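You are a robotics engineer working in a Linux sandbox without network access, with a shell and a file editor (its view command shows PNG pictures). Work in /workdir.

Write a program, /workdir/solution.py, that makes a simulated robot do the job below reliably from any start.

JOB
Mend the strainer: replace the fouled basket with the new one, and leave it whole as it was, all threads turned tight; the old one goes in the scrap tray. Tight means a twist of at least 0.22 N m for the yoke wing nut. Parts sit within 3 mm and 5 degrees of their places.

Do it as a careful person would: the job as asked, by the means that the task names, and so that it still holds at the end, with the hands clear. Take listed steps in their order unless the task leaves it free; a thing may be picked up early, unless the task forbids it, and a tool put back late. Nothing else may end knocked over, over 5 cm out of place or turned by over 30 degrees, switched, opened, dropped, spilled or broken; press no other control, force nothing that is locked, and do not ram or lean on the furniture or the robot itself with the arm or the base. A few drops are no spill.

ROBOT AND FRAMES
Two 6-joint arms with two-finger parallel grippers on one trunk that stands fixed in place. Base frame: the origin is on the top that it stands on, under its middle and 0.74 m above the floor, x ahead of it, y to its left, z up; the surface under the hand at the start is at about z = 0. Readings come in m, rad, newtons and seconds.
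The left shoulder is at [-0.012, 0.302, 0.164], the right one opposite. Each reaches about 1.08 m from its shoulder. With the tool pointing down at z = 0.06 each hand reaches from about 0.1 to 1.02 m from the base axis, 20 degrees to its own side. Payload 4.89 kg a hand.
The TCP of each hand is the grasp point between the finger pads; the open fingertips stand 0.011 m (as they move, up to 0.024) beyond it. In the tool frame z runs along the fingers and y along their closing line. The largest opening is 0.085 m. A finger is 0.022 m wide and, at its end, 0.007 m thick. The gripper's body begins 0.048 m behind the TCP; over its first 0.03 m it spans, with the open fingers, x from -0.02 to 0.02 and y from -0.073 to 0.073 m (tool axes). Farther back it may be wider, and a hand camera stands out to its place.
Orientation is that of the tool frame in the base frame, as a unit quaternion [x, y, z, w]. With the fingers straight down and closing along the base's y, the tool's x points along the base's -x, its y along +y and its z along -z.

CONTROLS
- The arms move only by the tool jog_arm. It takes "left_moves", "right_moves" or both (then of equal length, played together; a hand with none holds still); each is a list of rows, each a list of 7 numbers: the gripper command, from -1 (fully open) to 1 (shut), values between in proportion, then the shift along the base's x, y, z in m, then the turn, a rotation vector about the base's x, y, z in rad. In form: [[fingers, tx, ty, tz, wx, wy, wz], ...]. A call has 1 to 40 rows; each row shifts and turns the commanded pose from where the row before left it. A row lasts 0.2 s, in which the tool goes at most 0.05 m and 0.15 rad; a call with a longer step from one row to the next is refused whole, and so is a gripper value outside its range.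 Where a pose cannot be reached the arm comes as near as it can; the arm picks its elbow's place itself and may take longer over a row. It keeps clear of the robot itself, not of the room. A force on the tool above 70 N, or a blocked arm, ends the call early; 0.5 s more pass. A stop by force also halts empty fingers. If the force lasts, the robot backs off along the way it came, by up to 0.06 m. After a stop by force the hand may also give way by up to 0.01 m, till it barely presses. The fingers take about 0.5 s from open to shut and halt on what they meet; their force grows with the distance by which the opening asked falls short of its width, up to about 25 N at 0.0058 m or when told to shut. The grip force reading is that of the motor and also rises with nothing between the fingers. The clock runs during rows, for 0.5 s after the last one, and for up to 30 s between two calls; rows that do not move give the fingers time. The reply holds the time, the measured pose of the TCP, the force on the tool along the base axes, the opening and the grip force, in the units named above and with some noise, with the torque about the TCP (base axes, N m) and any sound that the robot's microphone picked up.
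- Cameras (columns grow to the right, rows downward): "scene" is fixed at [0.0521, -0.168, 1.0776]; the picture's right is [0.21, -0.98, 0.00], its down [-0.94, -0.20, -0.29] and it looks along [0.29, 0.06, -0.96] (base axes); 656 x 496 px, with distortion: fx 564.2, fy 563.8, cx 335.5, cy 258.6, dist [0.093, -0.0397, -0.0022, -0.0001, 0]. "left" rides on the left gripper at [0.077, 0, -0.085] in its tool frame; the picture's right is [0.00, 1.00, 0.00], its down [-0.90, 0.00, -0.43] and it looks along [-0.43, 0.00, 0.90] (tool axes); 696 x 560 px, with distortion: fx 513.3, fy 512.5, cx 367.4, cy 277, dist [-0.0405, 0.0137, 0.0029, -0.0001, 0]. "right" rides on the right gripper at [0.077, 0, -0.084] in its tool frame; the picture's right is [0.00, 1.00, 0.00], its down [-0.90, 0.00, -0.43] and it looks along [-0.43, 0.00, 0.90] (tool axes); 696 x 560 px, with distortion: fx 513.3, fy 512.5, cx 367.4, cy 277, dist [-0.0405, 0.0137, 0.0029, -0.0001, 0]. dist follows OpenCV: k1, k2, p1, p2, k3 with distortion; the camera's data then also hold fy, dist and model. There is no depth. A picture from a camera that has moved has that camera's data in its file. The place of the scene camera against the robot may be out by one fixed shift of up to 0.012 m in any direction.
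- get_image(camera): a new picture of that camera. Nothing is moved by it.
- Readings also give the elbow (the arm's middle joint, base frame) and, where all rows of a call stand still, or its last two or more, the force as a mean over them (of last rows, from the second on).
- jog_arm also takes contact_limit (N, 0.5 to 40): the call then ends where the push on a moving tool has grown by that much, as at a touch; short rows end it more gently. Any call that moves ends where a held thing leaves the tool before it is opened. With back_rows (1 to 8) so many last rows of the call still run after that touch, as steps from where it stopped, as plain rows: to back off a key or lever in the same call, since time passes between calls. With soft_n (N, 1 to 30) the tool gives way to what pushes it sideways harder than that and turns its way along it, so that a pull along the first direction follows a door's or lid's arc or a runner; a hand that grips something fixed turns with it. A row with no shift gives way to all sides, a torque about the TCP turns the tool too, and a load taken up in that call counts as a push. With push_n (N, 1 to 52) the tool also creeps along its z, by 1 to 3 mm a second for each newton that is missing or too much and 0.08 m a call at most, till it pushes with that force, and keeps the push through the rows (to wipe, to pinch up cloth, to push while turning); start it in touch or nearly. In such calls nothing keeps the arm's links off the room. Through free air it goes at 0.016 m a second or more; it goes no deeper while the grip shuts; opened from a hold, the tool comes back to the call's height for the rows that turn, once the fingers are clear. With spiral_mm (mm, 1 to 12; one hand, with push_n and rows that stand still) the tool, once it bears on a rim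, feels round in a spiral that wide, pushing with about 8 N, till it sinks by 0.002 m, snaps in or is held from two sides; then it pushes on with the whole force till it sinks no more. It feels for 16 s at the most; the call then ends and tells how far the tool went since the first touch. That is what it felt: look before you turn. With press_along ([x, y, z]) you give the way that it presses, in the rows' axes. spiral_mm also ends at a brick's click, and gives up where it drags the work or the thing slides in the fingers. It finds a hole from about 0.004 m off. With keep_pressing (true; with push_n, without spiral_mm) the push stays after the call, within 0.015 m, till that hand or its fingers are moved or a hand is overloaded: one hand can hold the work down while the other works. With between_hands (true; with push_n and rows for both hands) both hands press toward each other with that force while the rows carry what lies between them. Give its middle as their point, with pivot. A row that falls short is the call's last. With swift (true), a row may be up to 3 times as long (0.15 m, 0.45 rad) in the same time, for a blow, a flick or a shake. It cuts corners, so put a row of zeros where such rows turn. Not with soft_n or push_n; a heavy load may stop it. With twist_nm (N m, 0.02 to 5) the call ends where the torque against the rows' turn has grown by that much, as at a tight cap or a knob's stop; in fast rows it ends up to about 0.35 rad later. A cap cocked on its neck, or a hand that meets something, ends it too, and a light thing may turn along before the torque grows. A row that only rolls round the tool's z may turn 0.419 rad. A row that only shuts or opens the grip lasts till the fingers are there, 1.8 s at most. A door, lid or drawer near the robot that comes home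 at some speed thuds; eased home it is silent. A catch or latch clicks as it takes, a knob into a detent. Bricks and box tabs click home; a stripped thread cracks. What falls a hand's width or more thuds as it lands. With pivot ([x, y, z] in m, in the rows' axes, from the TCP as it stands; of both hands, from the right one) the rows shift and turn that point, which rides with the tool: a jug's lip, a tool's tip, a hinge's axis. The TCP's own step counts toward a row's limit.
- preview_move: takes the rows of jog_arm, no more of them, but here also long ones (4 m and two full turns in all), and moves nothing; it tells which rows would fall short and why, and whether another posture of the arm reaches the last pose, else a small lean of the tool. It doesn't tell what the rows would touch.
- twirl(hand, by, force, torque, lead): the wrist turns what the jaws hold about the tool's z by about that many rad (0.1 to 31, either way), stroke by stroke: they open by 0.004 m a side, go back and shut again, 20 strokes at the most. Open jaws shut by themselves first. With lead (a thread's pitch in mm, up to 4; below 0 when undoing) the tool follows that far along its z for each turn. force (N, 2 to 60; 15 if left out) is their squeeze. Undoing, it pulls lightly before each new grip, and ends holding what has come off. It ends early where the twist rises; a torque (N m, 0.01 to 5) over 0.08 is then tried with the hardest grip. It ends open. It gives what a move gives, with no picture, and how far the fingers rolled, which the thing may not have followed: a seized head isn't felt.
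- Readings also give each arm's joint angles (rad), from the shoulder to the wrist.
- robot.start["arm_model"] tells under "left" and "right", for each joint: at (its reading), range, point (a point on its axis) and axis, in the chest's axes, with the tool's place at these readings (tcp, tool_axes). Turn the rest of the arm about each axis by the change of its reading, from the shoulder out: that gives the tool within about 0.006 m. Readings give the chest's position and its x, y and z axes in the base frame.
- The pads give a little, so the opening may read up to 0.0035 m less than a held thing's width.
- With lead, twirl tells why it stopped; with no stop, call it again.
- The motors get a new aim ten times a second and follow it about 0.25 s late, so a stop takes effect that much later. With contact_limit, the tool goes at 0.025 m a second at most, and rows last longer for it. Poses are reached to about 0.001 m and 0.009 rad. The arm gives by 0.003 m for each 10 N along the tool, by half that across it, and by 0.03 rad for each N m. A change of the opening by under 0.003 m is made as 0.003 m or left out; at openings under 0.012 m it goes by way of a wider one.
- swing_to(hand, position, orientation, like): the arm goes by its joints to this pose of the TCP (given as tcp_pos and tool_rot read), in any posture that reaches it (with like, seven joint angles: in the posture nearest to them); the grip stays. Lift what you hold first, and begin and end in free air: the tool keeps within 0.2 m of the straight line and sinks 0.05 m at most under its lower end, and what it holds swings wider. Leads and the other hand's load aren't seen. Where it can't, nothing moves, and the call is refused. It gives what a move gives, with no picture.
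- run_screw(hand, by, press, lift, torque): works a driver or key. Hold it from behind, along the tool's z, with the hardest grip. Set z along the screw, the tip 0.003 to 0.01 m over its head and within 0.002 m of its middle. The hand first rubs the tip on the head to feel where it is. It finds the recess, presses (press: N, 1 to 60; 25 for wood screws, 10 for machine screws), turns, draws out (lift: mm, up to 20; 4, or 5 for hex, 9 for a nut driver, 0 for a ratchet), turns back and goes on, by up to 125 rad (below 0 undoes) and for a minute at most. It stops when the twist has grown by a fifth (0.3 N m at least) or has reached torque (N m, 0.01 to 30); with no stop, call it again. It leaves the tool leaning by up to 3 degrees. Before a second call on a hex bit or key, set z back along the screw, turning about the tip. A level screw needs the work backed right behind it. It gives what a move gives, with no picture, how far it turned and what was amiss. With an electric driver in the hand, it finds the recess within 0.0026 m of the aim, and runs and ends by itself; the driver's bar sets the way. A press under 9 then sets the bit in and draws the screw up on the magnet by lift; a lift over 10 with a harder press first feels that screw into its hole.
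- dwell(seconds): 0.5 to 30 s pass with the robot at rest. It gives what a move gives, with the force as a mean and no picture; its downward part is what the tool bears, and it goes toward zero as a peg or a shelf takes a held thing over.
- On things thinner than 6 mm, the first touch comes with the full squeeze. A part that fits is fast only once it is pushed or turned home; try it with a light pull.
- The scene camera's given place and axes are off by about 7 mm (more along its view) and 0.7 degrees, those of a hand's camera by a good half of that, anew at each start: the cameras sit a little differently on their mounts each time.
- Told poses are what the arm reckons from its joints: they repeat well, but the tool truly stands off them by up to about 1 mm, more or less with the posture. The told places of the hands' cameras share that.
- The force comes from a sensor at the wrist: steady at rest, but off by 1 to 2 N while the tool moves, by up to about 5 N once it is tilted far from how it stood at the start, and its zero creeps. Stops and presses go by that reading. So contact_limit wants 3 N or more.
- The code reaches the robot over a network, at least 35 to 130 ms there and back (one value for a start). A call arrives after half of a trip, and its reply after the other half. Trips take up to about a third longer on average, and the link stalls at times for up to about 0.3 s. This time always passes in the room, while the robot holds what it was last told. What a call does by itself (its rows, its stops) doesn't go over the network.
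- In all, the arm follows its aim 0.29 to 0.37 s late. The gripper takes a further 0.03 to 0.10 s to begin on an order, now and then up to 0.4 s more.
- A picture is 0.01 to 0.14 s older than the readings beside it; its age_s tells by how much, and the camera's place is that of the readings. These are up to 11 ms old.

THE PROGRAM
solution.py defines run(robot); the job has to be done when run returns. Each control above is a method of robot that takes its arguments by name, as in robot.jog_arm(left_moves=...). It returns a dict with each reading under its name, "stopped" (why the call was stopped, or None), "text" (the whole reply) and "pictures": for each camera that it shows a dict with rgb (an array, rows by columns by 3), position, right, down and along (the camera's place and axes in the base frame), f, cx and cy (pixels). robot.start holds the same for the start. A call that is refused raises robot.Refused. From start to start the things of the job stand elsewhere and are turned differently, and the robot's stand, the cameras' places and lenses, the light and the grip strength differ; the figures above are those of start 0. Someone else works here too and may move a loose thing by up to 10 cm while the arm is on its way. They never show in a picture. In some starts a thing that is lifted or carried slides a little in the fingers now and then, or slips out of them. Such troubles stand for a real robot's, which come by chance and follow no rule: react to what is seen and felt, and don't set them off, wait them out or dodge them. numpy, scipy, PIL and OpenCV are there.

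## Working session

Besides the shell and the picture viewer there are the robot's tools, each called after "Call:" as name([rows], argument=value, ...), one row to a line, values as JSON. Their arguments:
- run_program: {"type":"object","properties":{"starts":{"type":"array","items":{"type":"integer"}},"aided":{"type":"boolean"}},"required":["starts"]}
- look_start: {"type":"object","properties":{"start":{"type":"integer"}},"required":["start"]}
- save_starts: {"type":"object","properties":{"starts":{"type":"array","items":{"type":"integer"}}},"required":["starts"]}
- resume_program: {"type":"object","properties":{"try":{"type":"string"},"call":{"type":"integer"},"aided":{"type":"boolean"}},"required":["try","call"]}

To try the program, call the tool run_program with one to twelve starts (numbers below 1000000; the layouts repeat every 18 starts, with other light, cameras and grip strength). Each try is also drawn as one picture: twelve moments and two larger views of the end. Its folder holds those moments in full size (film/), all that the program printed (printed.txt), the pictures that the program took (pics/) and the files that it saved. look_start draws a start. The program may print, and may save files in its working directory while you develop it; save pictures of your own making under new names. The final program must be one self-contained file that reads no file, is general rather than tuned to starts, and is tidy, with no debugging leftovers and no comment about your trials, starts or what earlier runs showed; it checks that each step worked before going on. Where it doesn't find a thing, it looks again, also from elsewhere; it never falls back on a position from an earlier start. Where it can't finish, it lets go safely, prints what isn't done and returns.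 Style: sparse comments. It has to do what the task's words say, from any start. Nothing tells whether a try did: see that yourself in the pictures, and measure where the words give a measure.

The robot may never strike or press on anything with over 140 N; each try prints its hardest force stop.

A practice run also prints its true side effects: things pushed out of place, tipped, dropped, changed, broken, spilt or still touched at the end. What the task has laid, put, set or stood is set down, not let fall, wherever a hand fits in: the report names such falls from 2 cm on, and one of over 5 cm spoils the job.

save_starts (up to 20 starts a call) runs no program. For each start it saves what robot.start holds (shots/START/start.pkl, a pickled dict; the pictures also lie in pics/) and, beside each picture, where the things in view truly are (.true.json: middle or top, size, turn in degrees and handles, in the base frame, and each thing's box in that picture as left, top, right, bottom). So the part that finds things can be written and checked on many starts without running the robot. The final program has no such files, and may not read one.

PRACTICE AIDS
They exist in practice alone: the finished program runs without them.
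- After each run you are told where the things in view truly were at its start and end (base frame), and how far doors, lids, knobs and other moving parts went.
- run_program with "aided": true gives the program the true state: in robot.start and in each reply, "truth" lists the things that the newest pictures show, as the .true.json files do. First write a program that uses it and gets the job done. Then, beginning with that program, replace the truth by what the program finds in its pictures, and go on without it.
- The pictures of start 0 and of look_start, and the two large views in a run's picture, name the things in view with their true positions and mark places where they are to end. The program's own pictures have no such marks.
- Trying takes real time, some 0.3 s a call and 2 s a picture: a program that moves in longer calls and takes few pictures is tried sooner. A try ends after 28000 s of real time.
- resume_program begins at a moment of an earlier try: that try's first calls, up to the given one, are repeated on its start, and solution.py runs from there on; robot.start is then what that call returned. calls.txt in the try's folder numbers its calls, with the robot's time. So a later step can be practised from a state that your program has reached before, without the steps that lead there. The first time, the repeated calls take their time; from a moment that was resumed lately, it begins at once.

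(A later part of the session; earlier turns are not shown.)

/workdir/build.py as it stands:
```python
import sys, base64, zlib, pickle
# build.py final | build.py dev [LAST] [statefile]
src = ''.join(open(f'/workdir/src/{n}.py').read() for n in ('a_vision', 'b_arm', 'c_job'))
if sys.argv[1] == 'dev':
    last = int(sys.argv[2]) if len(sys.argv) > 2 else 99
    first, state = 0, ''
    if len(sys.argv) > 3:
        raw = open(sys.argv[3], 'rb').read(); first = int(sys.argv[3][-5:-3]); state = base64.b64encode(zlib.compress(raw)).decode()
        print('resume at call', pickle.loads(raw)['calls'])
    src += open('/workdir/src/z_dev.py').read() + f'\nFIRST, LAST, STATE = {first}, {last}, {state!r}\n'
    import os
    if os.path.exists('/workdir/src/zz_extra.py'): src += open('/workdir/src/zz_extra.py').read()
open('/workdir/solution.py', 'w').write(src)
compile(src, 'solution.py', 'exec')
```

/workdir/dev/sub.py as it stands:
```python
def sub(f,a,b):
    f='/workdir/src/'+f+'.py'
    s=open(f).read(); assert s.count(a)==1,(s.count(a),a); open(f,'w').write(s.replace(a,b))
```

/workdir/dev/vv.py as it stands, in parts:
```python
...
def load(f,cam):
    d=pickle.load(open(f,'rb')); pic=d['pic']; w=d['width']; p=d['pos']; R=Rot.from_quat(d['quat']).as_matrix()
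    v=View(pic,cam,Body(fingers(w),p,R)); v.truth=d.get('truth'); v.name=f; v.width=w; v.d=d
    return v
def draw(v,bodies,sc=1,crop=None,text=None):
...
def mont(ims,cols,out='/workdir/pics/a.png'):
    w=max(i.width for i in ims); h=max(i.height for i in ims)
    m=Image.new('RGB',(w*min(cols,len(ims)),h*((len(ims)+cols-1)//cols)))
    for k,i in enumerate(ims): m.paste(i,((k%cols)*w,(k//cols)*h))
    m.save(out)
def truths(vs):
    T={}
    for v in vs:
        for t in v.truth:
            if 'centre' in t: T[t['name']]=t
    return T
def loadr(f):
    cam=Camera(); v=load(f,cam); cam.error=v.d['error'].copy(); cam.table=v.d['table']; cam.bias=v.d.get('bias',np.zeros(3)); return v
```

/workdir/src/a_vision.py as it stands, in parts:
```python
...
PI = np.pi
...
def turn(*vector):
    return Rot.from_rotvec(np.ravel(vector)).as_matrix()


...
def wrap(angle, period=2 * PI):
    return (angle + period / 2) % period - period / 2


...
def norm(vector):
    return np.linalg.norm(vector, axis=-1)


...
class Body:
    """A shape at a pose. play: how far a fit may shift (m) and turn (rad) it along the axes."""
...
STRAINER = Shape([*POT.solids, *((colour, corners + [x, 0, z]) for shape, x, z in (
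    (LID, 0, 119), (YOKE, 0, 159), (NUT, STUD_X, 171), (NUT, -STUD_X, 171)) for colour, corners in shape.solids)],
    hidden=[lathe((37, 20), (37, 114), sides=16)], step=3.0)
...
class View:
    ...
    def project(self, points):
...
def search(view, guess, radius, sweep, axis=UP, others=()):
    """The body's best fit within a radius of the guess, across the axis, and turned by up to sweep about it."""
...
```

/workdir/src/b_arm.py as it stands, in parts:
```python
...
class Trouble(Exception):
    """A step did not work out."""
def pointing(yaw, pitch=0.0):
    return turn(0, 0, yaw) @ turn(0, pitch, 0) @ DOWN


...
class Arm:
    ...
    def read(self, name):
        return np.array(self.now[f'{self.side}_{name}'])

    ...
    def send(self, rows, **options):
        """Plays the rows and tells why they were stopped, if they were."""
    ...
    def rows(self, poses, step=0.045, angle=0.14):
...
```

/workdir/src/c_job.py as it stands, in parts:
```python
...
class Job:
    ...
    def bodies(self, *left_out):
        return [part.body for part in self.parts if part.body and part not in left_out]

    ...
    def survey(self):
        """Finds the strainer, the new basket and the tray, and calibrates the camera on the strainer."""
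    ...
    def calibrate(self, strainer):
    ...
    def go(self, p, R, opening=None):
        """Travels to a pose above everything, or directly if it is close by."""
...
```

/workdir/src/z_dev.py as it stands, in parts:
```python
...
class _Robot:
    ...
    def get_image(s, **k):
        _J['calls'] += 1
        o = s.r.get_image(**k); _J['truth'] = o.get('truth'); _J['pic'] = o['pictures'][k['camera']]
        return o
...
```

```bash
cd /workdir/runs; grep -il "upper\|shoulder" */log.txt */printed.txt 2>/dev/null | head -20; grep -ih -m2 "upper\|shoulder" */log.txt | cut -c1-260 | head -12; cd ../dev; python3 - <<'E'
import pickle, numpy as np
np.set_printoptions(precision=3,suppress=True,linewidth=200)
L=pickle.load(open('layouts.pkl','rb')); print(type(L), (L[2] if not isinstance(L,dict) else L[list(L)[2]]))
E
```

```text
021_start61/log.txt
022_start75/log.txt
022_start84/log.txt
011_start10/printed.txt
[ 478.0 c196] preview right hand would fall short: row 5, 6, 7 (row 5: joint 3 at its end (1 is at the shoulder); short by 0.028 m and 0.0 rad; another 
[ 377.0 c193] preview right hand would fall short: row 10, 11, 12, 13, 14, 15, 16, 17, 18 (row 10: joint 3 at its end (1 is at the shoulder); short by 0
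[ 377.0 c196] preview right hand would fall short: row 10, 11, 12, 13, 14, 15, 16, 17, 18 (row 10: joint 3 at its end (1 is at the shoulder); short by 0
[ 365.5 c179] preview right hand would fall short: row 6, 7, 8, 9, 10, 11, 12, 13, 14, 15, 16 (row 6: joint 3 at its end (1 is at the shoulder); short b
[ 365.5 c181] preview right hand would fall short: row 7, 8, 9 (row 7: joint 3 at its end (1 is at the shoulder); short by 0.055 m and 0.07 rad; another
<class 'dict'> {'strainer pot': {'name': 'strainer pot', 'centre': [0.254, -0.211, 0.094], 'size': [0.2, 0.13, 0.188], 'yaw': -130.0, 'tilt': 0, 'foot_top_z': [0.0, 0.188]}, 'strainer lid': {'name': 'strainer lid', 'centre': [0.254, -0.211, 0.139], 'size': [0.088, 0.088, 0.04], 'yaw': -130.0, 'tilt': 0, 'foot_top_z': [0.119, 0.159]}, 'clamp yoke': {'name': 'clamp yoke', 'centre': [0.254, -0.211, 0.165], 'size': [0.144, 0.022, 0.012], 'yaw': -130.0, 'tilt': 0, 'foot_top_z': [0.159, 0.171]}, 'yoke wing nut': {'name': 'yoke wing nut', 'centre': [0.217, -0.256, 0.183], 'size': [0.042, 0.018, 0.023], 'yaw': -130.0, 'tilt': 0, 'foot_top_z': [0.171, 0.194]}, 'leaflet': {'name': 'leaflet', 'centre': [0.5, -0.285, 0.133], 'size': [0.42, 0.193, 0.265], 'yaw': -89.0, 'tilt': 0, 'foot_top_z': [0.0, 0.265]}, 'scrap tray': {'name': 'scrap tray', 'centre': [0.283, 0.029, 0.015], 'size': [0.17, 0.15, 0.03], 'yaw': -74.0, 'tilt': 0, 'foot_top_z': [0.0, 0.03]}, 'new basket': {'name': 'new basket', 'centre': [0.183, -0.471, 0.061], 'size': [0.058, 0.058, 0.121], 'yaw': -31.0, 'tilt': 0, 'foot_top_z': [0.0, 0.121]}}
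```

```bash
cd /workdir/runs; grep -rih "blocked\|leant\|hardest press" --include=*.txt . | grep -oi "blocked ([^)]*)\|the [a-z ]* leant on [a-z ,0-9N]*" | sort | uniq -c; grep -rli "blocked (" --include=*.txt . | head -20; cd ../dev; python3 - <<'E'
import pickle, numpy as np
np.set_printoptions(precision=3,suppress=True,linewidth=200)
L=pickle.load(open('layouts.pkl','rb')); b=np.array([.06,-.42])
for k in sorted(L):
    l=L[k]; p=np.array(l['strainer pot']['centre'][:2]); y=np.radians(l['strainer pot']['yaw']); u=np.array([np.cos(y),np.sin(y)])
    s=min((p+u*.058,p-u*.058),key=lambda s:np.linalg.norm(s-b)); n=np.array(l['new basket']['centre'][:2])-b
    print(k,'pot',p,'stud d %.3f a %.2f'%(np.linalg.norm(s-b),np.arctan2(*(s-b)[::-1])),'basket',n+b,'d %.3f a %.2f yaw %d'%(np.linalg.norm(n),np.arctan2(*n[::-1]),l['new basket']['yaw']),'swing %.2f'%(np.arctan2(*n[::-1])-np.arcsin(min(1,.1333/np.linalg.norm(n)))),'leaf',l['leaflet']['centre'][:2])
E
```

```text
     27 blocked (forearm on something outside)
      1 the right forearm leant on something, up to 107 N
      1 the right forearm leant on something, up to 14 N
      1 the right forearm leant on something, up to 17 N
      2 the right forearm leant on something, up to 19 N
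      1 the right forearm leant on something, up to 20 N
      1 the right forearm leant on something, up to 21 N
      1 the right forearm leant on something, up to 31 N
      1 the right forearm leant on something, up to 35 N
      1 the right forearm leant on something, up to 40 N
      1 the right forearm leant on something, up to 44 N
      3 the right forearm leant on something, up to 5 N
      1 the right forearm leant on something, up to 53 N
      2 the right forearm leant on something, up to 55 N
      1 the right forearm leant on something, up to 56 N
      1 the right forearm leant on something, up to 60 N
      1 the right forearm leant on something, up to 65 N
      2 the right forearm leant on something, up to 7 N
      1 the right forearm leant on something, up to 8 N
      1 the right forearm leant on something, up to 80 N
      1 the right forearm leant on something, up to 81 N
./011_start3/printed.txt
./022_start75/log.txt
./022_start75/printed.txt
./020_start39/log.txt
./020_start39/printed.txt
0 pot [ 0.425 -0.201] stud d 0.404 a 0.41 basket [ 0.276 -0.208] d 0.303 a 0.78 yaw -121 swing 0.32 leaf [0.648, -0.175]
1 pot [ 0.263 -0.135] stud d 0.336 a 0.79 basket [ 0.257 -0.354] d 0.208 a 0.32 yaw 154 swing -0.37 leaf [0.531, -0.145]
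2 pot [ 0.254 -0.211] stud d 0.227 a 0.81 basket [ 0.183 -0.471] d 0.133 a -0.39 yaw -31 swing -1.96 leaf [0.5, -0.285]
3 pot [ 0.148 -0.138] stud d 0.239 a 1.22 basket [ 0.167 -0.358] d 0.124 a 0.53 yaw -127 swing -1.05 leaf [0.418, -0.096]
4 pot [ 0.296 -0.124] stud d 0.339 a 0.78 basket [ 0.441 -0.199] d 0.440 a 0.53 yaw -115 swing 0.22 leaf [0.643, -0.138]
5 pot [ 0.243 -0.122] stud d 0.293 a 1.06 basket [ 0.341 -0.486] d 0.289 a -0.23 yaw -50 swing -0.71 leaf [0.629, -0.055]
6 pot [ 0.199 -0.154] stud d 0.257 a 0.95 basket [ 0.272 -0.334] d 0.229 a 0.39 yaw 177 swing -0.24 leaf [0.532, -0.018]
7 pot [ 0.087 -0.153] stud d 0.255 a 1.69 basket [ 0.26  -0.342] d 0.215 a 0.37 yaw 25 swing -0.30 leaf [0.455, -0.235]
8 pot [ 0.144 -0.154] stud d 0.223 a 1.20 basket [ 0.325 -0.236] d 0.323 a 0.61 yaw -120 swing 0.18 leaf [0.592, -0.084]
9 pot [ 0.366 -0.132] stud d 0.401 a 0.62 basket [ 0.285 -0.414] d 0.225 a 0.03 yaw 60 swing -0.61 leaf [0.614, -0.091]
10 pot [ 0.191 -0.164] stud d 0.258 a 0.91 basket [ 0.193 -0.351] d 0.150 a 0.48 yaw 121 swing -0.62 leaf [0.474, -0.181]
11 pot [ 0.204 -0.165] stud d 0.237 a 1.00 basket [ 0.366 -0.075] d 0.461 a 0.85 yaw 125 swing 0.55 leaf [0.598, -0.156]
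12 pot [ 0.182 -0.187] stud d 0.222 a 1.26 basket [ 0.295 -0.362] d 0.242 a 0.24 yaw 22 swing -0.34 leaf [0.514, -0.064]
13 pot [ 0.303 -0.094] stud d 0.392 a 0.79 basket [ 0.396 -0.34 ] d 0.345 a 0.23 yaw 149 swing -0.16 leaf [0.622, -0.075]
14 pot [ 0.189 -0.042] stud d 0.342 a 1.27 basket [ 0.271 -0.248] d 0.272 a 0.68 yaw -175 swing 0.17 leaf [0.552, -0.003]
15 pot [ 0.167 -0.08 ] stud d 0.300 a 1.23 basket [ 0.274 -0.349] d 0.225 a 0.32 yaw 177 swing -0.31 leaf [0.398, -0.066]
16 pot [ 0.291 -0.108] stud d 0.339 a 0.85 basket [ 0.366 -0.333] d 0.318 a 0.28 yaw 144 swing -0.16 leaf [0.587, -0.08]
17 pot [ 0.31 -0.12] stud d 0.385 a 0.73 basket [ 0.2   -0.307] d 0.180 a 0.68 yaw -161 swing -0.16 leaf [0.607, -0.201]
```

```bash
cd /workdir/runs; grep -ih "blocked\|leant\|hardest" 011_start3/printed.txt | cut -c1-300 | head -5; grep -ih "upper\|shoulder" 011_start10/printed.txt | cut -c1-300 | head -3; grep -rih "pushed\|moved by\|side effect" --include=*.txt . | cut -c1-200 | sort | uniq -c | head; ls 011_start3 013_start30 013_start26 2>/dev/null | head -30; ls | tr '\n' ' '
```

```text
 t 8.4 p [0.3032, -0.2011, 0.4017] e [0. 0. 0.] [0. 0. 0.] F [1.2, 0.9, 0.2] M [-0.11, 0.14, 0.04] w 0.0852 j6 0.216 ['the right forearm leant on something, up to 44 N', 'head pan, tilt: [-0.054, 1.019]', 'hardest press of base, trunk or arm so far: 44 N', 'stops so far: 1', 'stopped in row 5 (right
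 t 11.5 p [0.1473, -0.138, 0.3004] e [-0.7  0.   0.4] [ 0.    -0.    -0.002] F [0.4, -0.5, -0.1] M [0.08, 0.06, 0.02] w 0.0852 j6 -0.684 ['head pan, tilt: [-0.054, 1.019]', 'hardest press of base, trunk or arm so far: 44 N', 'stops so far: 1']
 t 14.5 p [0.1491, -0.1379, 0.2403] e [1.1 0.1 0.3] [-0.004  0.004  0.001] F [0.2, 0.0, 0.5] M [0.0, 0.02, 0.02] w 0.0852 j6 0.878 ['head pan, tilt: [-0.054, 1.019]', 'hardest press of base, trunk or arm so far: 44 N', 'stops so far: 1']
 t 17.5 p [0.1479, -0.1382, 0.2698] e [-0.1 -0.2 -0.2] [-0.001 -0.001 -0.002] F [0.3, -0.4, -0.8] M [0.06, 0.05, 0.0] w 0.0852 j6 2.459 ['head pan, tilt: [-0.054, 1.019]', 'hardest press of base, trunk or arm so far: 44 N', 'stops so far: 1']
121 0 alpha -35 'right hand would fall short: row 1, 2 (row 1: joint 6 at its end (1 is at the shoulder); short by 0.068 m and 1.117 rad; no clear posture reaches the last pose from here; it does with the tool turned by [-0.506, 0.122, 0.0] rad about the base axes)'
121 0.35 alpha 7 'right hand would fall short: row 1, 2 (row 1: joint 6 at its end (1 is at the shoulder); short by 0.088 m and 1.466 rad; no clear posture reaches the last pose from here; it does with the tool turned by [-0.244, 0.052, -0.07] rad about the base axes)'
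121 -0.35 alpha -50 'right hand would fall short: row 1, 2 (row 1: joint 6 at its end (1 is at the shoulder); short by 0.033 m and 0.541 rad; no clear posture reaches the last pose from here; it does with the tool turned by [-0.489, 0.105, 0.122] rad about the base axes)'
011_start3:
calls.txt
film
film.png
pics
printed.txt
solution.py
v01_survey.pkl
v02_survey.pkl
v03_pot.pkl
v04_pot.pkl
v05_pot.pkl

013_start30:
calls.txt
film
film.png
pics
printed.txt
solution.py
v01_survey.pkl
v02_survey.pkl
v03_pot.pkl
v04_pot.pkl
v05_pot.pkl
002_start0 003_start0 004_start0 005_start0 006_start0 007_start0 008_start0 009_start0 010_start0 011_start10 011_start2 011_start3 012_start19 012_start22 012_start23 012_start24 012_start25 012_start26 012_start27 013_start29 013_start30 013_start31 013_start32 013_start33 013_start34 013_start35 014_start34 015_start34 016_start34 017_start22 017_start34 018_start22 019_start2 019_start3 019_start30 020_start38 020_start39 020_start44 020_start48 021_start54 021_start56 021_start57 021_start59 021_start60 021_start61 021_start62 021_start64 021_start65 021_start66 021_start69 021_start71 022_start72 022_start73 022_start74 022_start75 022_start76 022_start77 022_start78 022_start79 022_start80 022_start82 022_start84 022_start89 023_start74 
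```

```bash
cd /workdir; cat > src/zz_extra.py <<'E'

def _inst(self, part):
    arm = self.arm
    def pot():
        o = self.robot.r.get_image(camera='scene')
        L([(t['name'], t['centre'], t['yaw']) for t in o['truth'] if 'pot' in t['name']])
    self.go(np.array([0.33, -0.3, 0.3]), pointing(0))
    pot()
    foot = np.r_[arm.base, 0]
    for k in range(5):
        p, R = arm.aim_p, arm.aim_R
        arm.send(arm.rows([(foot + turn(0, 0, -a) @ (p - foot), turn(0, 0, -a) @ R) for a in np.arange(1, 11) * 0.022]))
        pot()
    raise Trouble('x')
Job.install = _inst
def _once(self, action, *parts):
    action(*parts)
_attempt = _once
E
python3 build.py dev 7 runs/022_start74/state07.pk; grep -h "  pot " runs/019_start30/log.txt | cut -c1-100 | sed -n '1p;$p';  grep -h "  pot " runs/019_start3/log.txt | cut -c1-100 | sed -n '1p;$p'; grep -h "  pot " runs/019_start2/log.txt | cut -c1-100 | sed -n '1p;$p'
```

```text
resume at call 166grep: runs/019_start30/log.txt: No such file or directory
grep: runs/019_start3/log.txt: No such file or directory
grep: runs/019_start2/log.txt: No such file or directory
```

Call:
resume_program(try="022_start74", call=166, aided=true)

```text
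start 74: the program ran to its end; ended at 367 s after 13 calls; force stops 0; side effects: none; picture: runs/024_start74/film.png
truly, at the start (base frame, m): strainer pot middle [0.254, -0.211, 0.094], turned -130.0 degrees; new basket middle [0.183, -0.471, 0.061], turned -31.0 degrees; strainer lid middle [0.254, -0.211, 0.139], turned -130.0 degrees; clamp yoke middle [0.254, -0.211, 0.165], turned -130.0 degrees; yoke wing nut middle [0.291, -0.166, 0.183], turned -130.0 degrees; yoke wing nut middle [0.217, -0.256, 0.183], turned -130.0 degrees; scrap tray top [0.283, 0.029, 0.004], turned -74.0 degrees; leaflet middle [0.5, -0.285, 0.133], turned -89.0 degrees; scrap tray middle [0.283, 0.029, 0.015], turned -74.0 degrees
truly, at the end (base frame, m): strainer pot middle [0.254, -0.211, 0.094], turned -130.0 degrees; new basket middle [0.183, -0.471, 0.061], turned -31.0 degrees; strainer lid middle [0.325, 0.215, 0.02], turned -130.0 degrees; clamp yoke middle [0.42, 0.139, 0.006], turned -100.0 degrees; yoke wing nut middle [0.159, 0.165, 0.012], turned 50.0 degrees; yoke wing nut middle [0.314, -0.365, 0.012], turned -10.0 degrees; fouled basket middle [0.287, 0.024, 0.065], turned -128.0 degrees; acetone bottle middle [0.572, -0.8, 0.11], turned -110.0 degrees
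Not done: put on the new basket; put on the lid; put on the yoke; put on the wing nut; put on the wing nut; tighten the wing nut; tighten the wing nut; check that the fouled basket is in the tray
```

```bash
cd /workdir; sed -n '/step 7/,$p' runs/024_start74/log.txt | cut -c1-250 | head -56
```

```text
[ 347.9 c166] == step 7 _inst new basket
   167 t351.5 n14 g0.3 d[  44.5 -322.3  137.7] w[ -0.3   0.4 -52.2]  -> p[ 330.5 -299.7  299.7] F[-0.3 -0.5  0.9] M-0.02 w29.9 j -0.05 -0.06  
[ 351.5 c167] [('strainer pot', [0.254, -0.211, 0.094], -130.0)]
   168 t354.3 n10 g0.3 d[ 19.7 -61.8   0. ] w[  0.    0.  -12.6]  -> p[ 350.2 -361.4  300.1] F[-0.7  0.   0.8] M-0.02 w29.9 j -0.27 -0.06  
[ 354.3 c168] [('strainer pot', [0.254, -0.211, 0.094], -130.0)]
   169 t357.1 n10 g0.3 d[  5.7 -64.6   0. ] w[  0.   -0.  -12.6]  -> p[ 355.7 -425.8  299.8] F[ 0.1 -0.4  1.1] M-0.02 w29.9 j -0.49 -0.06  
[ 357.1 c169] [('strainer pot', [0.254, -0.211, 0.094], -130.0)]
   170 t359.9 n10 g0.3 d[ -8.5 -64.3   0. ] w[  0.   -0.  -12.6]  -> p[ 347.  -490.7  299.8] F[-0.2 -0.5  1.7] M-0.02 w29.9 j -0.72 -0.06  
[ 359.9 c170] [('strainer pot', [0.254, -0.211, 0.094], -130.0)]
   171 t362.7 n10 g0.3 d[-22.4 -60.9   0. ] w[  0.   -0.  -12.6]  -> p[ 324.9 -552.   300.1] F[-0.8  0.1  0.3] M-0.02 w29.9 j -0.94 -0.06  
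[ 362.7 c171] [('strainer pot', [0.254, -0.211, 0.094], -130.0)]
   172 t365.5 n10 g0.3 d[-35.1 -54.6   0. ] w[  0.   -0.  -12.6]  -> p[ 290.4 -606.8  299.9] F[-0.1 -0.7  0.8] M-0.02 w29.9 j -1.15 -0.06  
[ 365.5 c172] [('strainer pot', [0.254, -0.211, 0.094], -130.0)]
   173 t366.7 n2 g0.3 d[ 0.   0.  30.2] w[0. 0. 0.]  -> p[ 290.2 -606.6  330.5] F[ 0.5 -0.4  0.4] M-0.02 w29.9 j -1.15 -0.06  
[ 366.7 c173] end cpu 0
```

```bash
cd /workdir/runs; for r in 019_start30 019_start3 019_start2; do echo == $r; grep -h "  pot " $r/printed.txt | cut -c1-100 | sed -n '1p;$p'; grep -i "stopped\|leant\|!!" $r/printed.txt | cut -c1-220 | head -4; done; grep -c . 019_start30/printed.txt; head -30 019_start30/printed.txt | cut -c1-200
```

```text
== 019_start30
== 019_start3
== 019_start2
10
0.09 [('er pot', [0.182, -0.187], -158.0), ('basket', [0.295, -0.362], 22.0), ('p yoke', [0.181, -0.188], -158.0)]
-0.0 [('er pot', [0.182, -0.187], -158.0), ('basket', [0.295, -0.362], 22.0), ('p yoke', [0.181, -0.188], -158.0)]
-0.1 [('er pot', [0.188, -0.185], -157.0), ('basket', [0.295, -0.362], 22.0), ('p yoke', [0.187, -0.186], -157.0)]
-0.2 [('er pot', [0.195, -0.182], -156.0), ('basket', [0.295, -0.362], 22.0), ('p yoke', [0.194, -0.183], -156.0)]
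-0.3 [('er pot', [0.197, -0.182], -156.0), ('basket', [0.295, -0.362], 22.0), ('p yoke', [0.198, -0.182], -156.0)]
-0.4 [('er pot', [0.199, -0.18], -156.0), ('basket', [0.295, -0.362], 22.0), ('p yoke', [0.202, -0.18], -156.0)]
-0.56 [('er pot', [0.199, -0.179], -157.0), ('basket', [0.295, -0.362], 22.0), ('p yoke', [0.201, -0.178], -157.0)]
-0.71 [('er pot', [0.195, -0.178], -158.0), ('basket', [0.295, -0.362], 22.0), ('p yoke', [0.194, -0.179], -159.0)]
-0.85 [('er pot', [0.195, -0.178], -158.0), ('basket', [0.295, -0.362], 22.0), ('p yoke', [0.194, -0.179], -159.0)]
-1.0 [('er pot', [0.195, -0.178], -158.0), ('basket', [0.295, -0.362], 22.0), ('p yoke', [0.194, -0.179], -159.0)]
```

```bash
cd /workdir/runs; ls 022_start75/film | tr '\n' ' '; sed -n 209,211p 022_start75/calls.txt | cut -c1-300; grep -m1 -A0 "clutter" 022_start75/log.txt | cut -c1-200; grep "blocked" 020_start39/log.txt | head -2 | cut -c1-200
```

```text
00_0s.png 01_26s.png 02_58s.png 03_80s.png 04_99s.png 05_128s.png 06_155s.png 07_200s.png 08_240s.png 09_284s.png 10_354s.png 11_413s.png 209 401.3 s jog_arm
210 402.2 s jog_arm
211 403.1 s jog_arm
[  41.1 c18]   clutter [(array([ 295., -345.,    0.]), array([700., 120., 280.]))]
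   59 t141.7 n5 g1.0 d[ -0.1  -0.4 -39.6] w[0.  0.1 0. ]  -> p[414.4 232.1  89.8] F[-0.8  0.7 -0.1] M-0.01 w18.0 j 0.89 0.36 stopped in row 4 (right hand): the arm was blocked (forearm on something ou
[ 141.7 c59] !! set_down stopped in row 4 (right hand): the arm was blocked (forearm on something outside); the commanded pose is now the measured one
```

View /workdir/runs/022_start75/film.png

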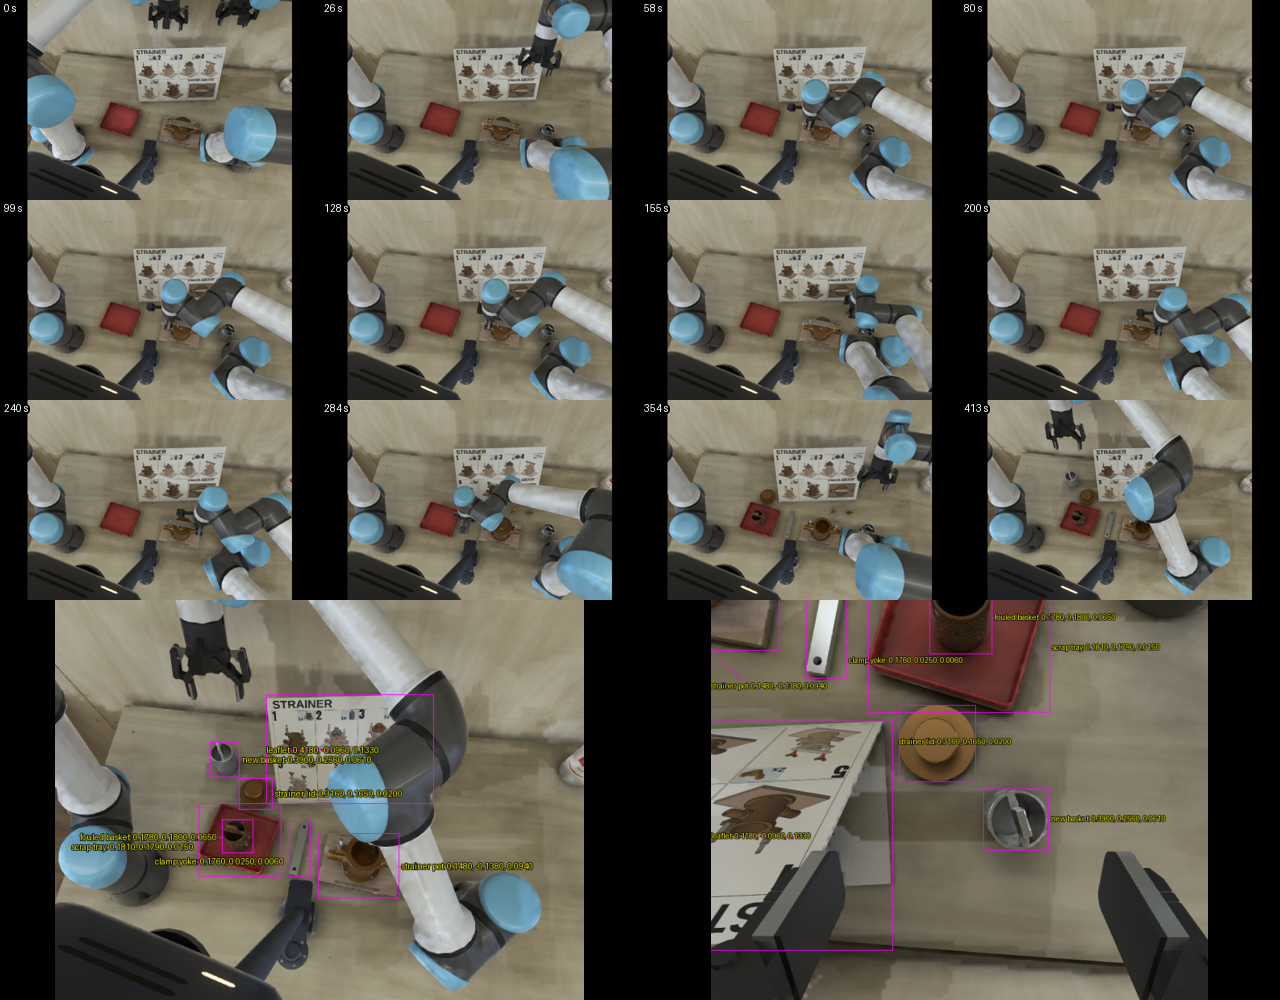

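```bash
cd /workdir/runs; for s in 82 72; do echo "=== $s"; grep -B6 -A1 -m1 "!! .* fell short" 022_start$s/log.txt | cut -c1-200; done; grep -B8 -m1 "has moved" 022_start82/log.txt | cut -c1-200; echo; grep -v "^   [0-9]" 022_start78/log.txt | head -40 | grep -v "look" | cut -c1-200; grep -h "  camera" 022*/log.txt | cut -c1-100
```

```text
=== 82
   304 t519.3 n5 g1.0 d[ 17.5  15.5 -16. ] w[-0.2 -0.4 -0.1]  -> p[ 165.8 -111.9  217.6] F[ 0.5  0.6 -0.3] M-0.02 w18.0 j 0.82 -2.00  ['head pan, tilt: [-0.204, 1.159]']
   305 t520.6 n4 g1.0 d[  0.    0.  -15.7] w[0. 0. 0.] [('contact_limit', 4.0)] -> p[ 165.6 -111.8  213.5] F[ 0.2  0.6 -0.5] M-0.01 w18.0 j 0.82 -2.00 stopped in row 3 (right hand): the force on the t
   306 t538.7 n2 g1.0 d[0. 0. 0.] w[0. 0. 0.] [('push_n', 6), ('spiral_mm', 3)] -> p[ 162.4 -113.   204. ] F[-0.1  2.3  4.7] M0.01 w18.0 j 0.83 -2.05  ['the right tool went since the first touch: [-0.
[ 538.7 c306] >> let_go
   307 t540.4 n1 g-0.3 d[0. 0. 0.] w[0. 0. 0.]  -> p[ 162.4 -113.   203.9] F[ 0.1  0.7 -0. ] M-0.01 w55.7 j 0.83 -2.06  ['head pan, tilt: [-0.204, 1.159]']
   308 t541.5 n2 g-0.3 d[-0.2  0.1 35. ] w[0. 0. 0.]  -> p[ 162.2 -113.6  236.3] F[0.  0.7 0.1] M-0.02 w55.7 j 0.83 -2.05  ['head pan, tilt: [-0.204, 1.159]']
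[ 541.5 c308] !! let_go the arm fell short
[ 541.5 c308] !! fit the arm fell short
=== 72
   237 t452.4 n5 g1.0 d[ 21.8   7.5 -16.1] w[-0.4 -0.4  0.1]  -> p[ 421.  -143.8  218.6] F[ 0.1 -0.1  0.1] M-0.02 w18.0 j 0.36 -2.08  
   238 t453.8 n5 g1.0 d[  0.    0.  -16.1] w[0. 0. 0.] [('contact_limit', 4.0)] -> p[ 420.5 -143.7  213.2] F[ 0.4 -0.2 -0.5] M-0.01 w18.0 j 0.36 -2.08 stopped in row 4 (right hand): the force on the t
   239 t471.9 n2 g1.0 d[0. 0. 0.] w[0. 0. 0.] [('push_n', 6), ('spiral_mm', 3)] -> p[ 419.1 -143.5  204.7] F[ 0.5 -0.1  4.8] M-0.03 w18.0 j 0.36 -2.10  ['the right tool went since the first touch: [-0
[ 471.9 c239] >> let_go
   240 t473.5 n1 g-0.3 d[0. 0. 0.] w[0. 0. 0.]  -> p[ 419.1 -143.5  204.7] F[ 0.8 -0.4  0.4] M-0.02 w55.7 j 0.36 -2.10  
   241 t474.6 n2 g-0.3 d[-0.2  0.2 35. ] w[0. 0. 0.]  -> p[ 417.6 -144.4  237.5] F[ 0.7 -0.6 -0.3] M-0.04 w55.7 j 0.36 -2.11  
[ 474.6 c241] !! let_go the arm fell short
[ 474.6 c241] !! fit the arm fell short
   245 t427.1 n28 g-1.0 d[ 220.9 -343.3   41.5] w[ -22.3   25.8 -114. ]  -> p[ 413.2 -510.3  251.1] F[ 0.5 -1.  -0.7] M-0.08 w85.2 j -0.49 -0.45  ['head pan, tilt: [-0.204, 1.159]']
[ 427.1 c246] look 45
[ 427.1 c246]   see lid True [ 429.4 -509.9    0. ] y147.1 t0.0 s0.61/1028  | err [-0.6  0.1  0. ] a0 tilt0
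[ 427.1 c246] >> seize lid
[ 427.1 c247]   grasp (1, 0.03, 0.01, 0.048, 0.07) [ 429.4 -509.9   41.6] z [ -0.  -0. -10.] x [-8.4  5.4  0. ] least -3.14
   248 t430.9 n14 g-0.6 d[  16.1    0.1 -174.4] w[ -7.3 -25.5 -31.8]  -> p[ 428.9 -510.7   77. ] F[0.4 0.  0.1] M-0.02 w70.3 j -0.60 -0.03  ['head pan, tilt: [-0.204, 1.159]']
[ 430.9 c249] look 46
[ 430.9 c249]   see lid True [ 460.  -552.3    0. ] y147.1 t0.0 s0.47/1636  | err [ 1.  -0.3  0. ] a6 tilt0
[ 430.9 c249] !! seize the lid has moved

   left [0.0503, 0.8405, 0.4494] [-1.918, -0.183, 0.0, 1.471, 1.288, 1.571, -1.918] [0.0931, 0.349, 0.5818] None []
[   8.4 c2] == step 1 survey
[   8.4 c2] >> survey
[  42.2 c18] !! calibrate the strainer is not where it was seen
[  42.2 c18] !! survey the strainer is not where it was seen
[  42.2 c18] >> recover
[  47.4 c20] >> survey
[  84.3 c36] !! calibrate the strainer is not where it was seen
[  84.3 c36] !! survey the strainer is not where it was seen
[  84.3 c36] >> recover
[  89.2 c38] >> survey
[ 126.7 c54]   camera [ 3.9 -4.   4.4  4.  -0.8  3.6] [0.7 0.  0. ] 
      [ 210.  -211.3  171. ] y-79.4 t0.0 s0.61/2401 | err [ 0.  -0.3 -0.5] a-0 tilt0 
      [188.4 -97.3 171. ] y-79.3 t0.0 s0.63/2084 | err [-0.6 -0.3 -0.5] a-0 tilt0 
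      [ 199.2 -154.4  159. ] y-79.3 t0.0 s0.66/4119 | err [ 0.2 -0.4 -0.1] a-0 tilt0 
      [ 199.1 -154.3  119. ] y-79.3 t0.0 s0.55/4789 | err [ 0.1 -0.3 -0. ] a-0 tilt0 
[  39.2 c18]   camera [ 0.8 -3.3 -1.9 -4.4  0.7 -6.8] [ 0.8 -0.5  0. ] 
[  42.5 c18]   camera [-1.8  1.7  6.4  0.7 -4.6  3.8] [-0.2 -1.   0. ] 
[  41.4 c18]   camera [ 3.1 -4.4 -4.2 -3.3  6.1 -7.3] [0.6 0.6 0. ] 
[  41.1 c18]   camera [ 1.   3.4 -0.  -1.9 -2.4 -1.9] [-0.   0.8  0. ] 
[  37.5 c18]   camera [ 2.9 -0.   5.8  8.7  4.2 -0. ] [ 0.8 -0.6  0. ] 
[  40.4 c18]   camera [-1.8 -4.6  1.2  0.2  5.2 -5.9] [-0.9 -0.4  0. ] 
[ 126.7 c54]   camera [ 3.9 -4.   4.4  4.  -0.8  3.6] [0.7 0.  0. ] 
[  43.0 c18]   camera [-0.3 -2.  -4.4 -0.1  1.3 -4.7] [-1.   0.4  0. ] 
[  37.0 c18]   camera [ 0.5  1.7 -1.2 -1.9  8.  -4.6] [-0.7 -0.3  0. ] 
[  41.6 c18]   camera [ -1.2  -0.1   4.8   0.4  -4.4 -10.2] [ 0.4 -0.8  0. ] 
[  37.1 c18]   camera [ 2.   0.6  2.1 -5.4 -6.4  5.1] [ 0.5 -0.   0. ] 
[  37.3 c18]   camera [ 0.1 -2.   4.7 -6.7  7.9 -4. ] [-0.8 -0.1  0. ] 
```

```bash
cd /workdir/dev; export OMP_NUM_THREADS=1 OPENBLAS_NUM_THREADS=1; cat > t18.py <<'E'
from vv import *
import types
exec(''.join(open(f'/workdir/src/{n}.py').read() for n in ('b_arm','c_job')))
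st=pickle.load(open('/workdir/shots/0/start.pkl','rb'))
np.set_printoptions(precision=1)
d='../runs/022_start78'
_ref=refine
def refine(views,bodies,*a,**k):
    _ref(views,bodies,*a,**k); t=T['strainer pot']
    print('   ',views[0].camera.error*1000,(bodies[0].middle-t['centre'])[:2]*1000,round(np.degrees(wrap(bodies[0].yaw-np.radians(t['yaw']),PI)),1),[round(float(b.score),2) for b in bodies])
for o in (0,8,16):
    j=Job(types.SimpleNamespace(start=st)); V=[load(f'{d}/v{i+o:03d}.pkl',j.camera) for i in range(1,9)]
    it=iter(V); j.overlook=lambda *a:next(it); j.go=lambda *a:None; j.look=lambda:next(it)
    cal=j.calibrate
    def c(s,*a):
        t=T['strainer pot']; print('start',(s.middle-t['centre'])[:2]*1000,round(np.degrees(wrap(s.yaw-np.radians(t['yaw']),PI)),1),round(s.score,2)); cal(s,*a)
    j.calibrate=c; T=truths(V)
    try: j.survey()
    except Trouble as e: print(e)
    if o==0: mont([draw(v,[j.pot,*j.bodies()]) for v in V[-4:]],2)
E
python3 t18.py
```

```text
start [ 5.4 -4.5] -0.1 0.64
    [ 1.9 -1.4  5.3  0.   0.   0. ] [ 3.4 -2.7] -0.0 [0.29]
    [ 2.3 -1.7  5.5  3.3  0.8 -0.9] [ 2.5 -2.1] -0.0 [0.31]
    [  0.2  -1.3   5.2   8.   14.7 -33.5] [ 0.7 -1.6] 2.0 [0.4, 0.26, 0.34, 0.4, 0.28]
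the strainer is not where it was seen
start [ 5.6 -4.8] -0.0 0.63
    [ 1.9 -1.3  5.3  0.   0.   0. ] [ 3.5 -2.9] -0.0 [0.28]
    [ 2.6 -1.8  5.4  2.7 -1.   2.4] [ 2.6 -2.2] -0.2 [0.31]
    [  1.7  -1.3   4.7   6.4   5.2 -11.6] [ 1.3 -2. ] 0.7 [0.39, 0.28, 0.34, 0.41, 0.23]
the strainer is not where it was seen
start [ 5.8 -4.4] -0.1 0.63
    [ 1.9 -1.2  5.5  0.   0.   0. ] [ 3.7 -2.8] -0.0 [0.29]
    [ 2.5 -1.7  5.5  2.7 -0.4 -0.6] [ 2.7 -2.2] -0.0 [0.31]
    [  0.8  -1.    5.    7.7  10.  -20.7] [ 1.1 -1.8] 1.3 [0.4, 0.28, 0.35, 0.42, 0.25]
the strainer is not where it was seen
```

View /workdir/pics/a.png

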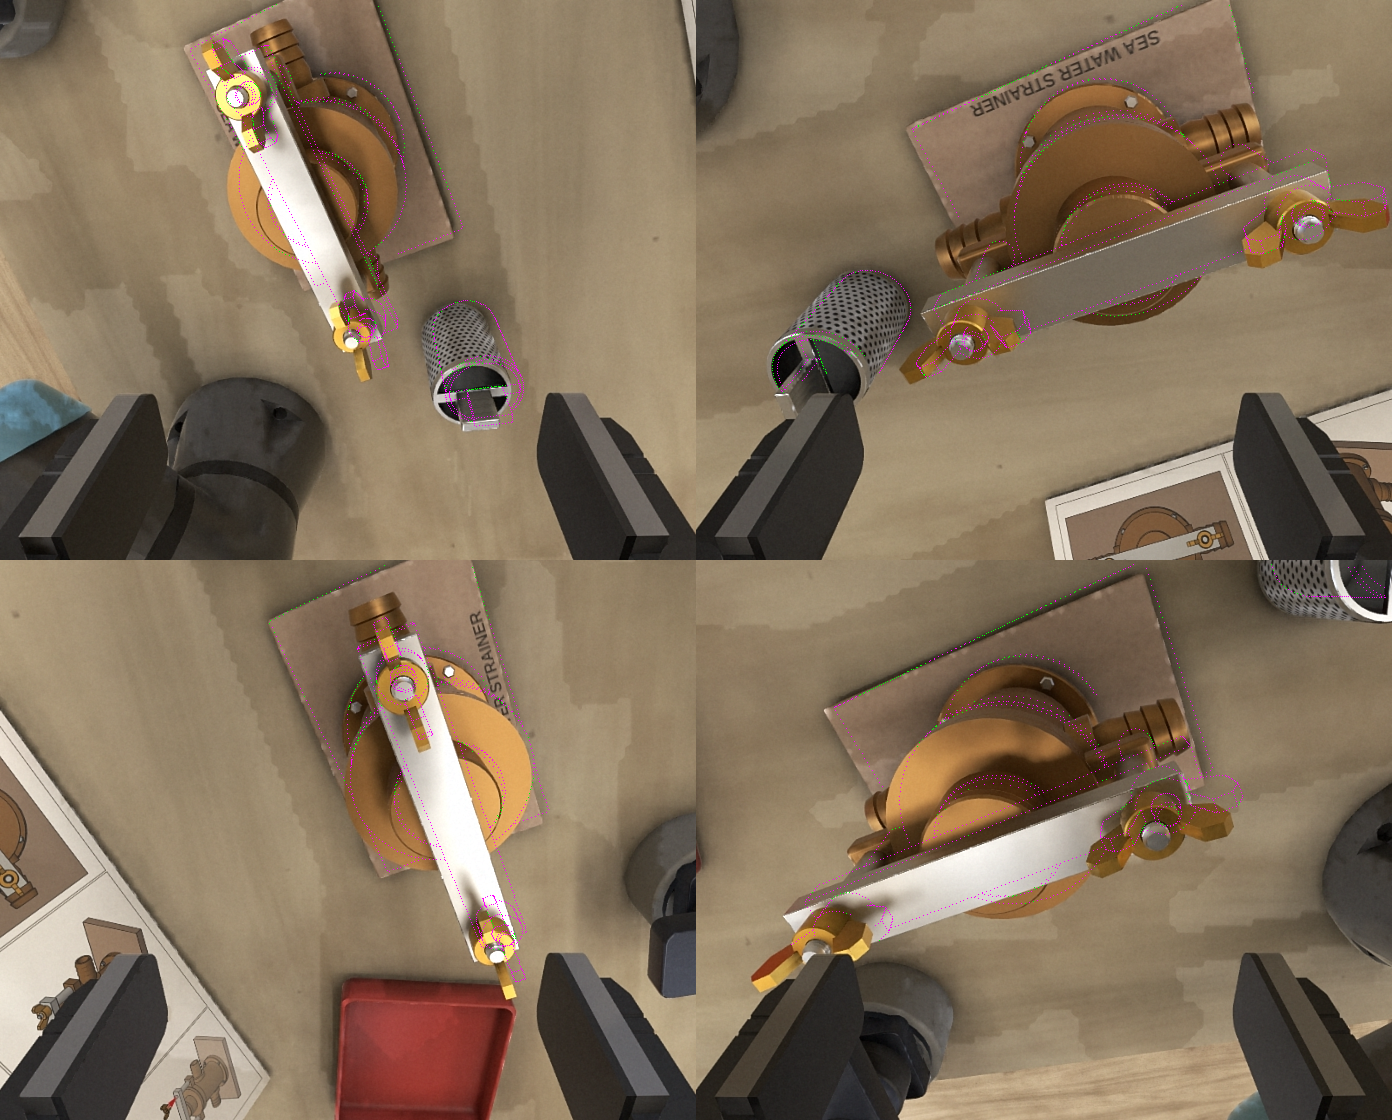

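```bash
cd /workdir/dev; export OMP_NUM_THREADS=1 OPENBLAS_NUM_THREADS=1; python3 - <<'E'
from sub import sub
sub('c_job','''        strainer.play = np.array([0.004, 0.004, 0, 0, 0, 0.01])
        views = []
''','''        views = []
''')
sub('c_job','''        refine(views, [strainer], reach=14, camera_play=camera_play * [1, 1, 1, 0, 0, 0])
        refine(views, [strainer], reach=6, camera_play=camera_play)
''','''        strainer.play = np.array([0.01, 0.01, 0.01, 0, 0, 0.02])
        seen = np.array([search(view, strainer, 0.025, 0).p for view in views])
        strainer = Body(STRAINER, seen.mean(0) * [1, 1, 0], strainer.R, (0.004, 0.004, 0, 0, 0, 0.01))
        self.camera.error[:3] += np.mean([(strainer.p - p) @ view.told_R for p, view in zip(seen, views)], axis=0)
        refine(views, [strainer], reach=6, camera_play=camera_play * [1, 1, 1, 0, 0, 0])
''')
E
cat > t17.py <<'E'
from vv import *
import types
exec(''.join(open(f'/workdir/src/{n}.py').read() for n in ('b_arm','c_job')))
st=pickle.load(open('/workdir/shots/0/start.pkl','rb'))
np.set_printoptions(precision=1)
C=pickle.load(open('cal.pkl','rb'))
for d,(n,p,R,table) in list(C.items())[int(sys.argv[1])::2]:
    j=Job(types.SimpleNamespace(start=st)); V=[load(f'{d}/v{i:03d}.pkl',j.camera) for i in range(n-3,n+1)]; T=truths(V); t=T['strainer pot']
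    j.camera.table=table; it=iter(V); j.go=lambda *a:None; j.look=lambda:next(it); j.new.body=None
    try: j.calibrate(Body(STRAINER,p,R))
    except Trouble as e: print(e)
    print(d[-2:],j.camera.error*1000,(j.pot.middle-t['centre'])[:2]*1000,round(np.degrees(wrap(j.pot.yaw-np.radians(t['yaw']),PI)),1),[round(float(b.score),2) for b in (j.pot,*j.bodies())],flush=True)
E
sed -i "s/^out={}/out=pickle.load(open('cal.pkl','rb'))/" t16.py; python3 t16.py ../runs/022_*; (python3 t17.py 0 > /tmp/a1 &  python3 t17.py 1 > /tmp/a3; wait); cat /tmp/a1 /tmp/a3
```

```text
54 [-4.9  0.5 -1.3  2.5  0.6 -4.1] [ 0.8 -0.9] 0.3 [0.53, 0.52, 0.55, 0.63, 0.51]
57 [ 3.  -2.6  5.   5.2  1.4  0. ] [ 0.9 -0.1] -0.4 [0.58, 0.57, 0.55, 0.65, 0.46]
60 [ 2.7 -0.7 -5.1 -1.4 -3.1 11.7] [1.1 0.3] -0.6 [0.57, 0.58, 0.61, 0.65, 0.53]
62 [-1.6  4.3 -9.9  6.5  0.4  6.1] [ 0.4 -0. ] -0.1 [0.64, 0.62, 0.61, 0.67, 0.53]
65 [-0.4  2.1  0.5 -0.3  4.1  0.4] [ 0.  -0.7] 0.3 [0.59, 0.6, 0.59, 0.63, 0.52]
69 [ 4.3 -0.1 -0.8 -3.9  4.6 -1. ] [-0.6 -0. ] 0.6 [0.57, 0.57, 0.57, 0.68, 0.47]
38 [ 2.9 -1.5  1.1  3.2 -4.7  2.5] [0.9 0.6] 0.2 [0.57, 0.59, 0.59, 0.69, 0.52]
44 [ 2.4 -2.   3.3  4.6 -1.8 -4.5] [0.3 0.1] 0.2 [0.62, 0.61, 0.61, 0.64, 0.54]
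72 [ 0.8 -3.3 -1.9 -4.4  0.4 -6.2] [ 1.  -0.6] -0.0 [0.59, 0.59, 0.58, 0.62, 0.52]
74 [ 3.3 -4.4 -4.2 -3.2  5.1 -5.3] [ 0.  -0.4] 0.5 [0.55, 0.59, 0.62, 0.68, 0.53]
76 [ 2.9 -0.   5.8  8.6  4.2  0. ] [-0.5  0.4] -0.5 [0.6, 0.61, 0.57, 0.65, 0.52]
78 [ 4.  -4.1  4.4  3.9 -1.4  4.9] [ 0.  -0.4] -0.4 [0.58, 0.61, 0.63, 0.66, 0.55]
80 [ 0.5  1.7 -1.2 -1.8  7.8 -4.2] [ 0.8 -0.1] 0.4 [0.62, 0.64, 0.6, 0.65, 0.56]
84 [ 2.   0.6  2.1 -5.4 -6.2  4.8] [-0.4  0.6] 0.1 [0.59, 0.55, 0.65, 0.71, 0.52]
56 [ 1.3 -0.5 -2.1  0.6 -4.4  9.9] [0.3 0.2] 0.2 [0.57, 0.6, 0.59, 0.71, 0.5]
59 [-1.1  1.6  8.3 -2.3 12.  -1.5] [ 0.1 -0.5] 0.1 [0.58, 0.55, 0.6, 0.64, 0.52]
61 [ 3.2  2.5  2.   5.7  8.5 -2. ] [0.6 0.2] -0.3 [0.57, 0.56, 0.58, 0.68, 0.49]
64 [-2.8  0.   4.7 -4.5 -3.6 -2.5] [0.1 0.4] 0.0 [0.59, 0.59, 0.61, 0.65, 0.58]
66 [-1.1 -3.8  6.  10.8 -3.2 -0.4] [0.2 0.5] 0.2 [0.58, 0.62, 0.67, 0.7, 0.58]
71 [ 3.1 -5.7  3.7 -0.9 -2.   0.4] [-0.1  0.4] -0.3 [0.57, 0.62, 0.65, 0.65, 0.6]
39 [ 0.1 -3.4  0.4 -4.  -3.4  1.3] [ 1.1 -0.6] -0.7 [0.61, 0.6, 0.63, 0.67, 0.56]
48 [  3.6   5.2  -4.1   3.9 -13.6   7.1] [-0.1 -0.8] -0.2 [0.54, 0.51, 0.6, 0.65, 0.48]
73 [-1.9  1.7  6.4  0.7 -4.4  3.3] [0.9 0.5] 0.0 [0.58, 0.52, 0.57, 0.61, 0.56]
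75 [ 1.   3.4 -0.  -1.8 -2.4 -1.8] [ 0.6 -1. ] -0.5 [0.63, 0.58, 0.63, 0.67, 0.57]
77 [-1.8 -4.6  1.2  0.2  5.  -5.6] [-0.2 -0.4] 0.2 [0.56, 0.57, 0.59, 0.63, 0.53]
79 [-0.4 -2.  -4.4 -0.1  1.3 -4.7] [0.9 0.3] -0.3 [0.57, 0.6, 0.6, 0.66, 0.54]
82 [-1.2 -0.1  4.8  0.4 -4.7 -9.7] [ 0.4 -0.3] 0.0 [0.6, 0.59, 0.61, 0.66, 0.54]
89 [ 0.2 -2.   4.7 -6.7  7.6 -3.4] [-0.9  0.6] -0.4 [0.56, 0.52, 0.58, 0.64, 0.53]
```

```bash
cd /workdir/dev; cat > t19.py <<'E'
from vv import *
ims=[]; rows=[]
for f in sorted(glob.glob('../runs/021_*/drop*.pk')):
    D=pickle.load(open(f,'rb')); t=D['truth']; d=f.rsplit('/',1)[0]
    if D['name'] not in sys.argv[1] or t['tilt']<int(sys.argv[2]): continue
    c=np.array(t['centre'])
    for k in (2,):
        v=loadr(f"{d}/v{D['n1']+k:03d}.pkl"); x,y=v.project(c); dist=norm(c-v.p); s=float(sys.argv[3])/dist*513
        im=Image.fromarray(v.rgb).crop((int(x-s),int(y-s),int(x+s),int(y+s))).resize((250,250),Image.BICUBIC)
        ImageDraw.Draw(im).text((3,3),f"{d[-2:]}.{D['index']} t{t['tilt']} z{c[2]*1000:.0f} {np.round(np.array(t['size'])*1000).astype(int)}",fill=(255,255,0)); ims.append(im)
mont(ims,6,sys.argv[4])
E
python3 t19.py "wing nut" 5 0.04 ../pics/a.png; python3 t19.py "yoke,lid" 5 0.1 ../pics/b.png; python3 t19.py "fouled basket,new basket" 0 0.11 ../pics/c.png; python3 - <<'E'
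from PIL import Image
ims=[Image.open(f'/workdir/pics/{c}.png') for c in 'abc']
m=Image.new('RGB',(1500,sum(i.height for i in ims))); y=0
for i in ims: m.paste(i,(0,y)); y+=i.height
m.save('/workdir/pics/a.png'); print(m.size)
E
```

```text
(1500, 1250)
```

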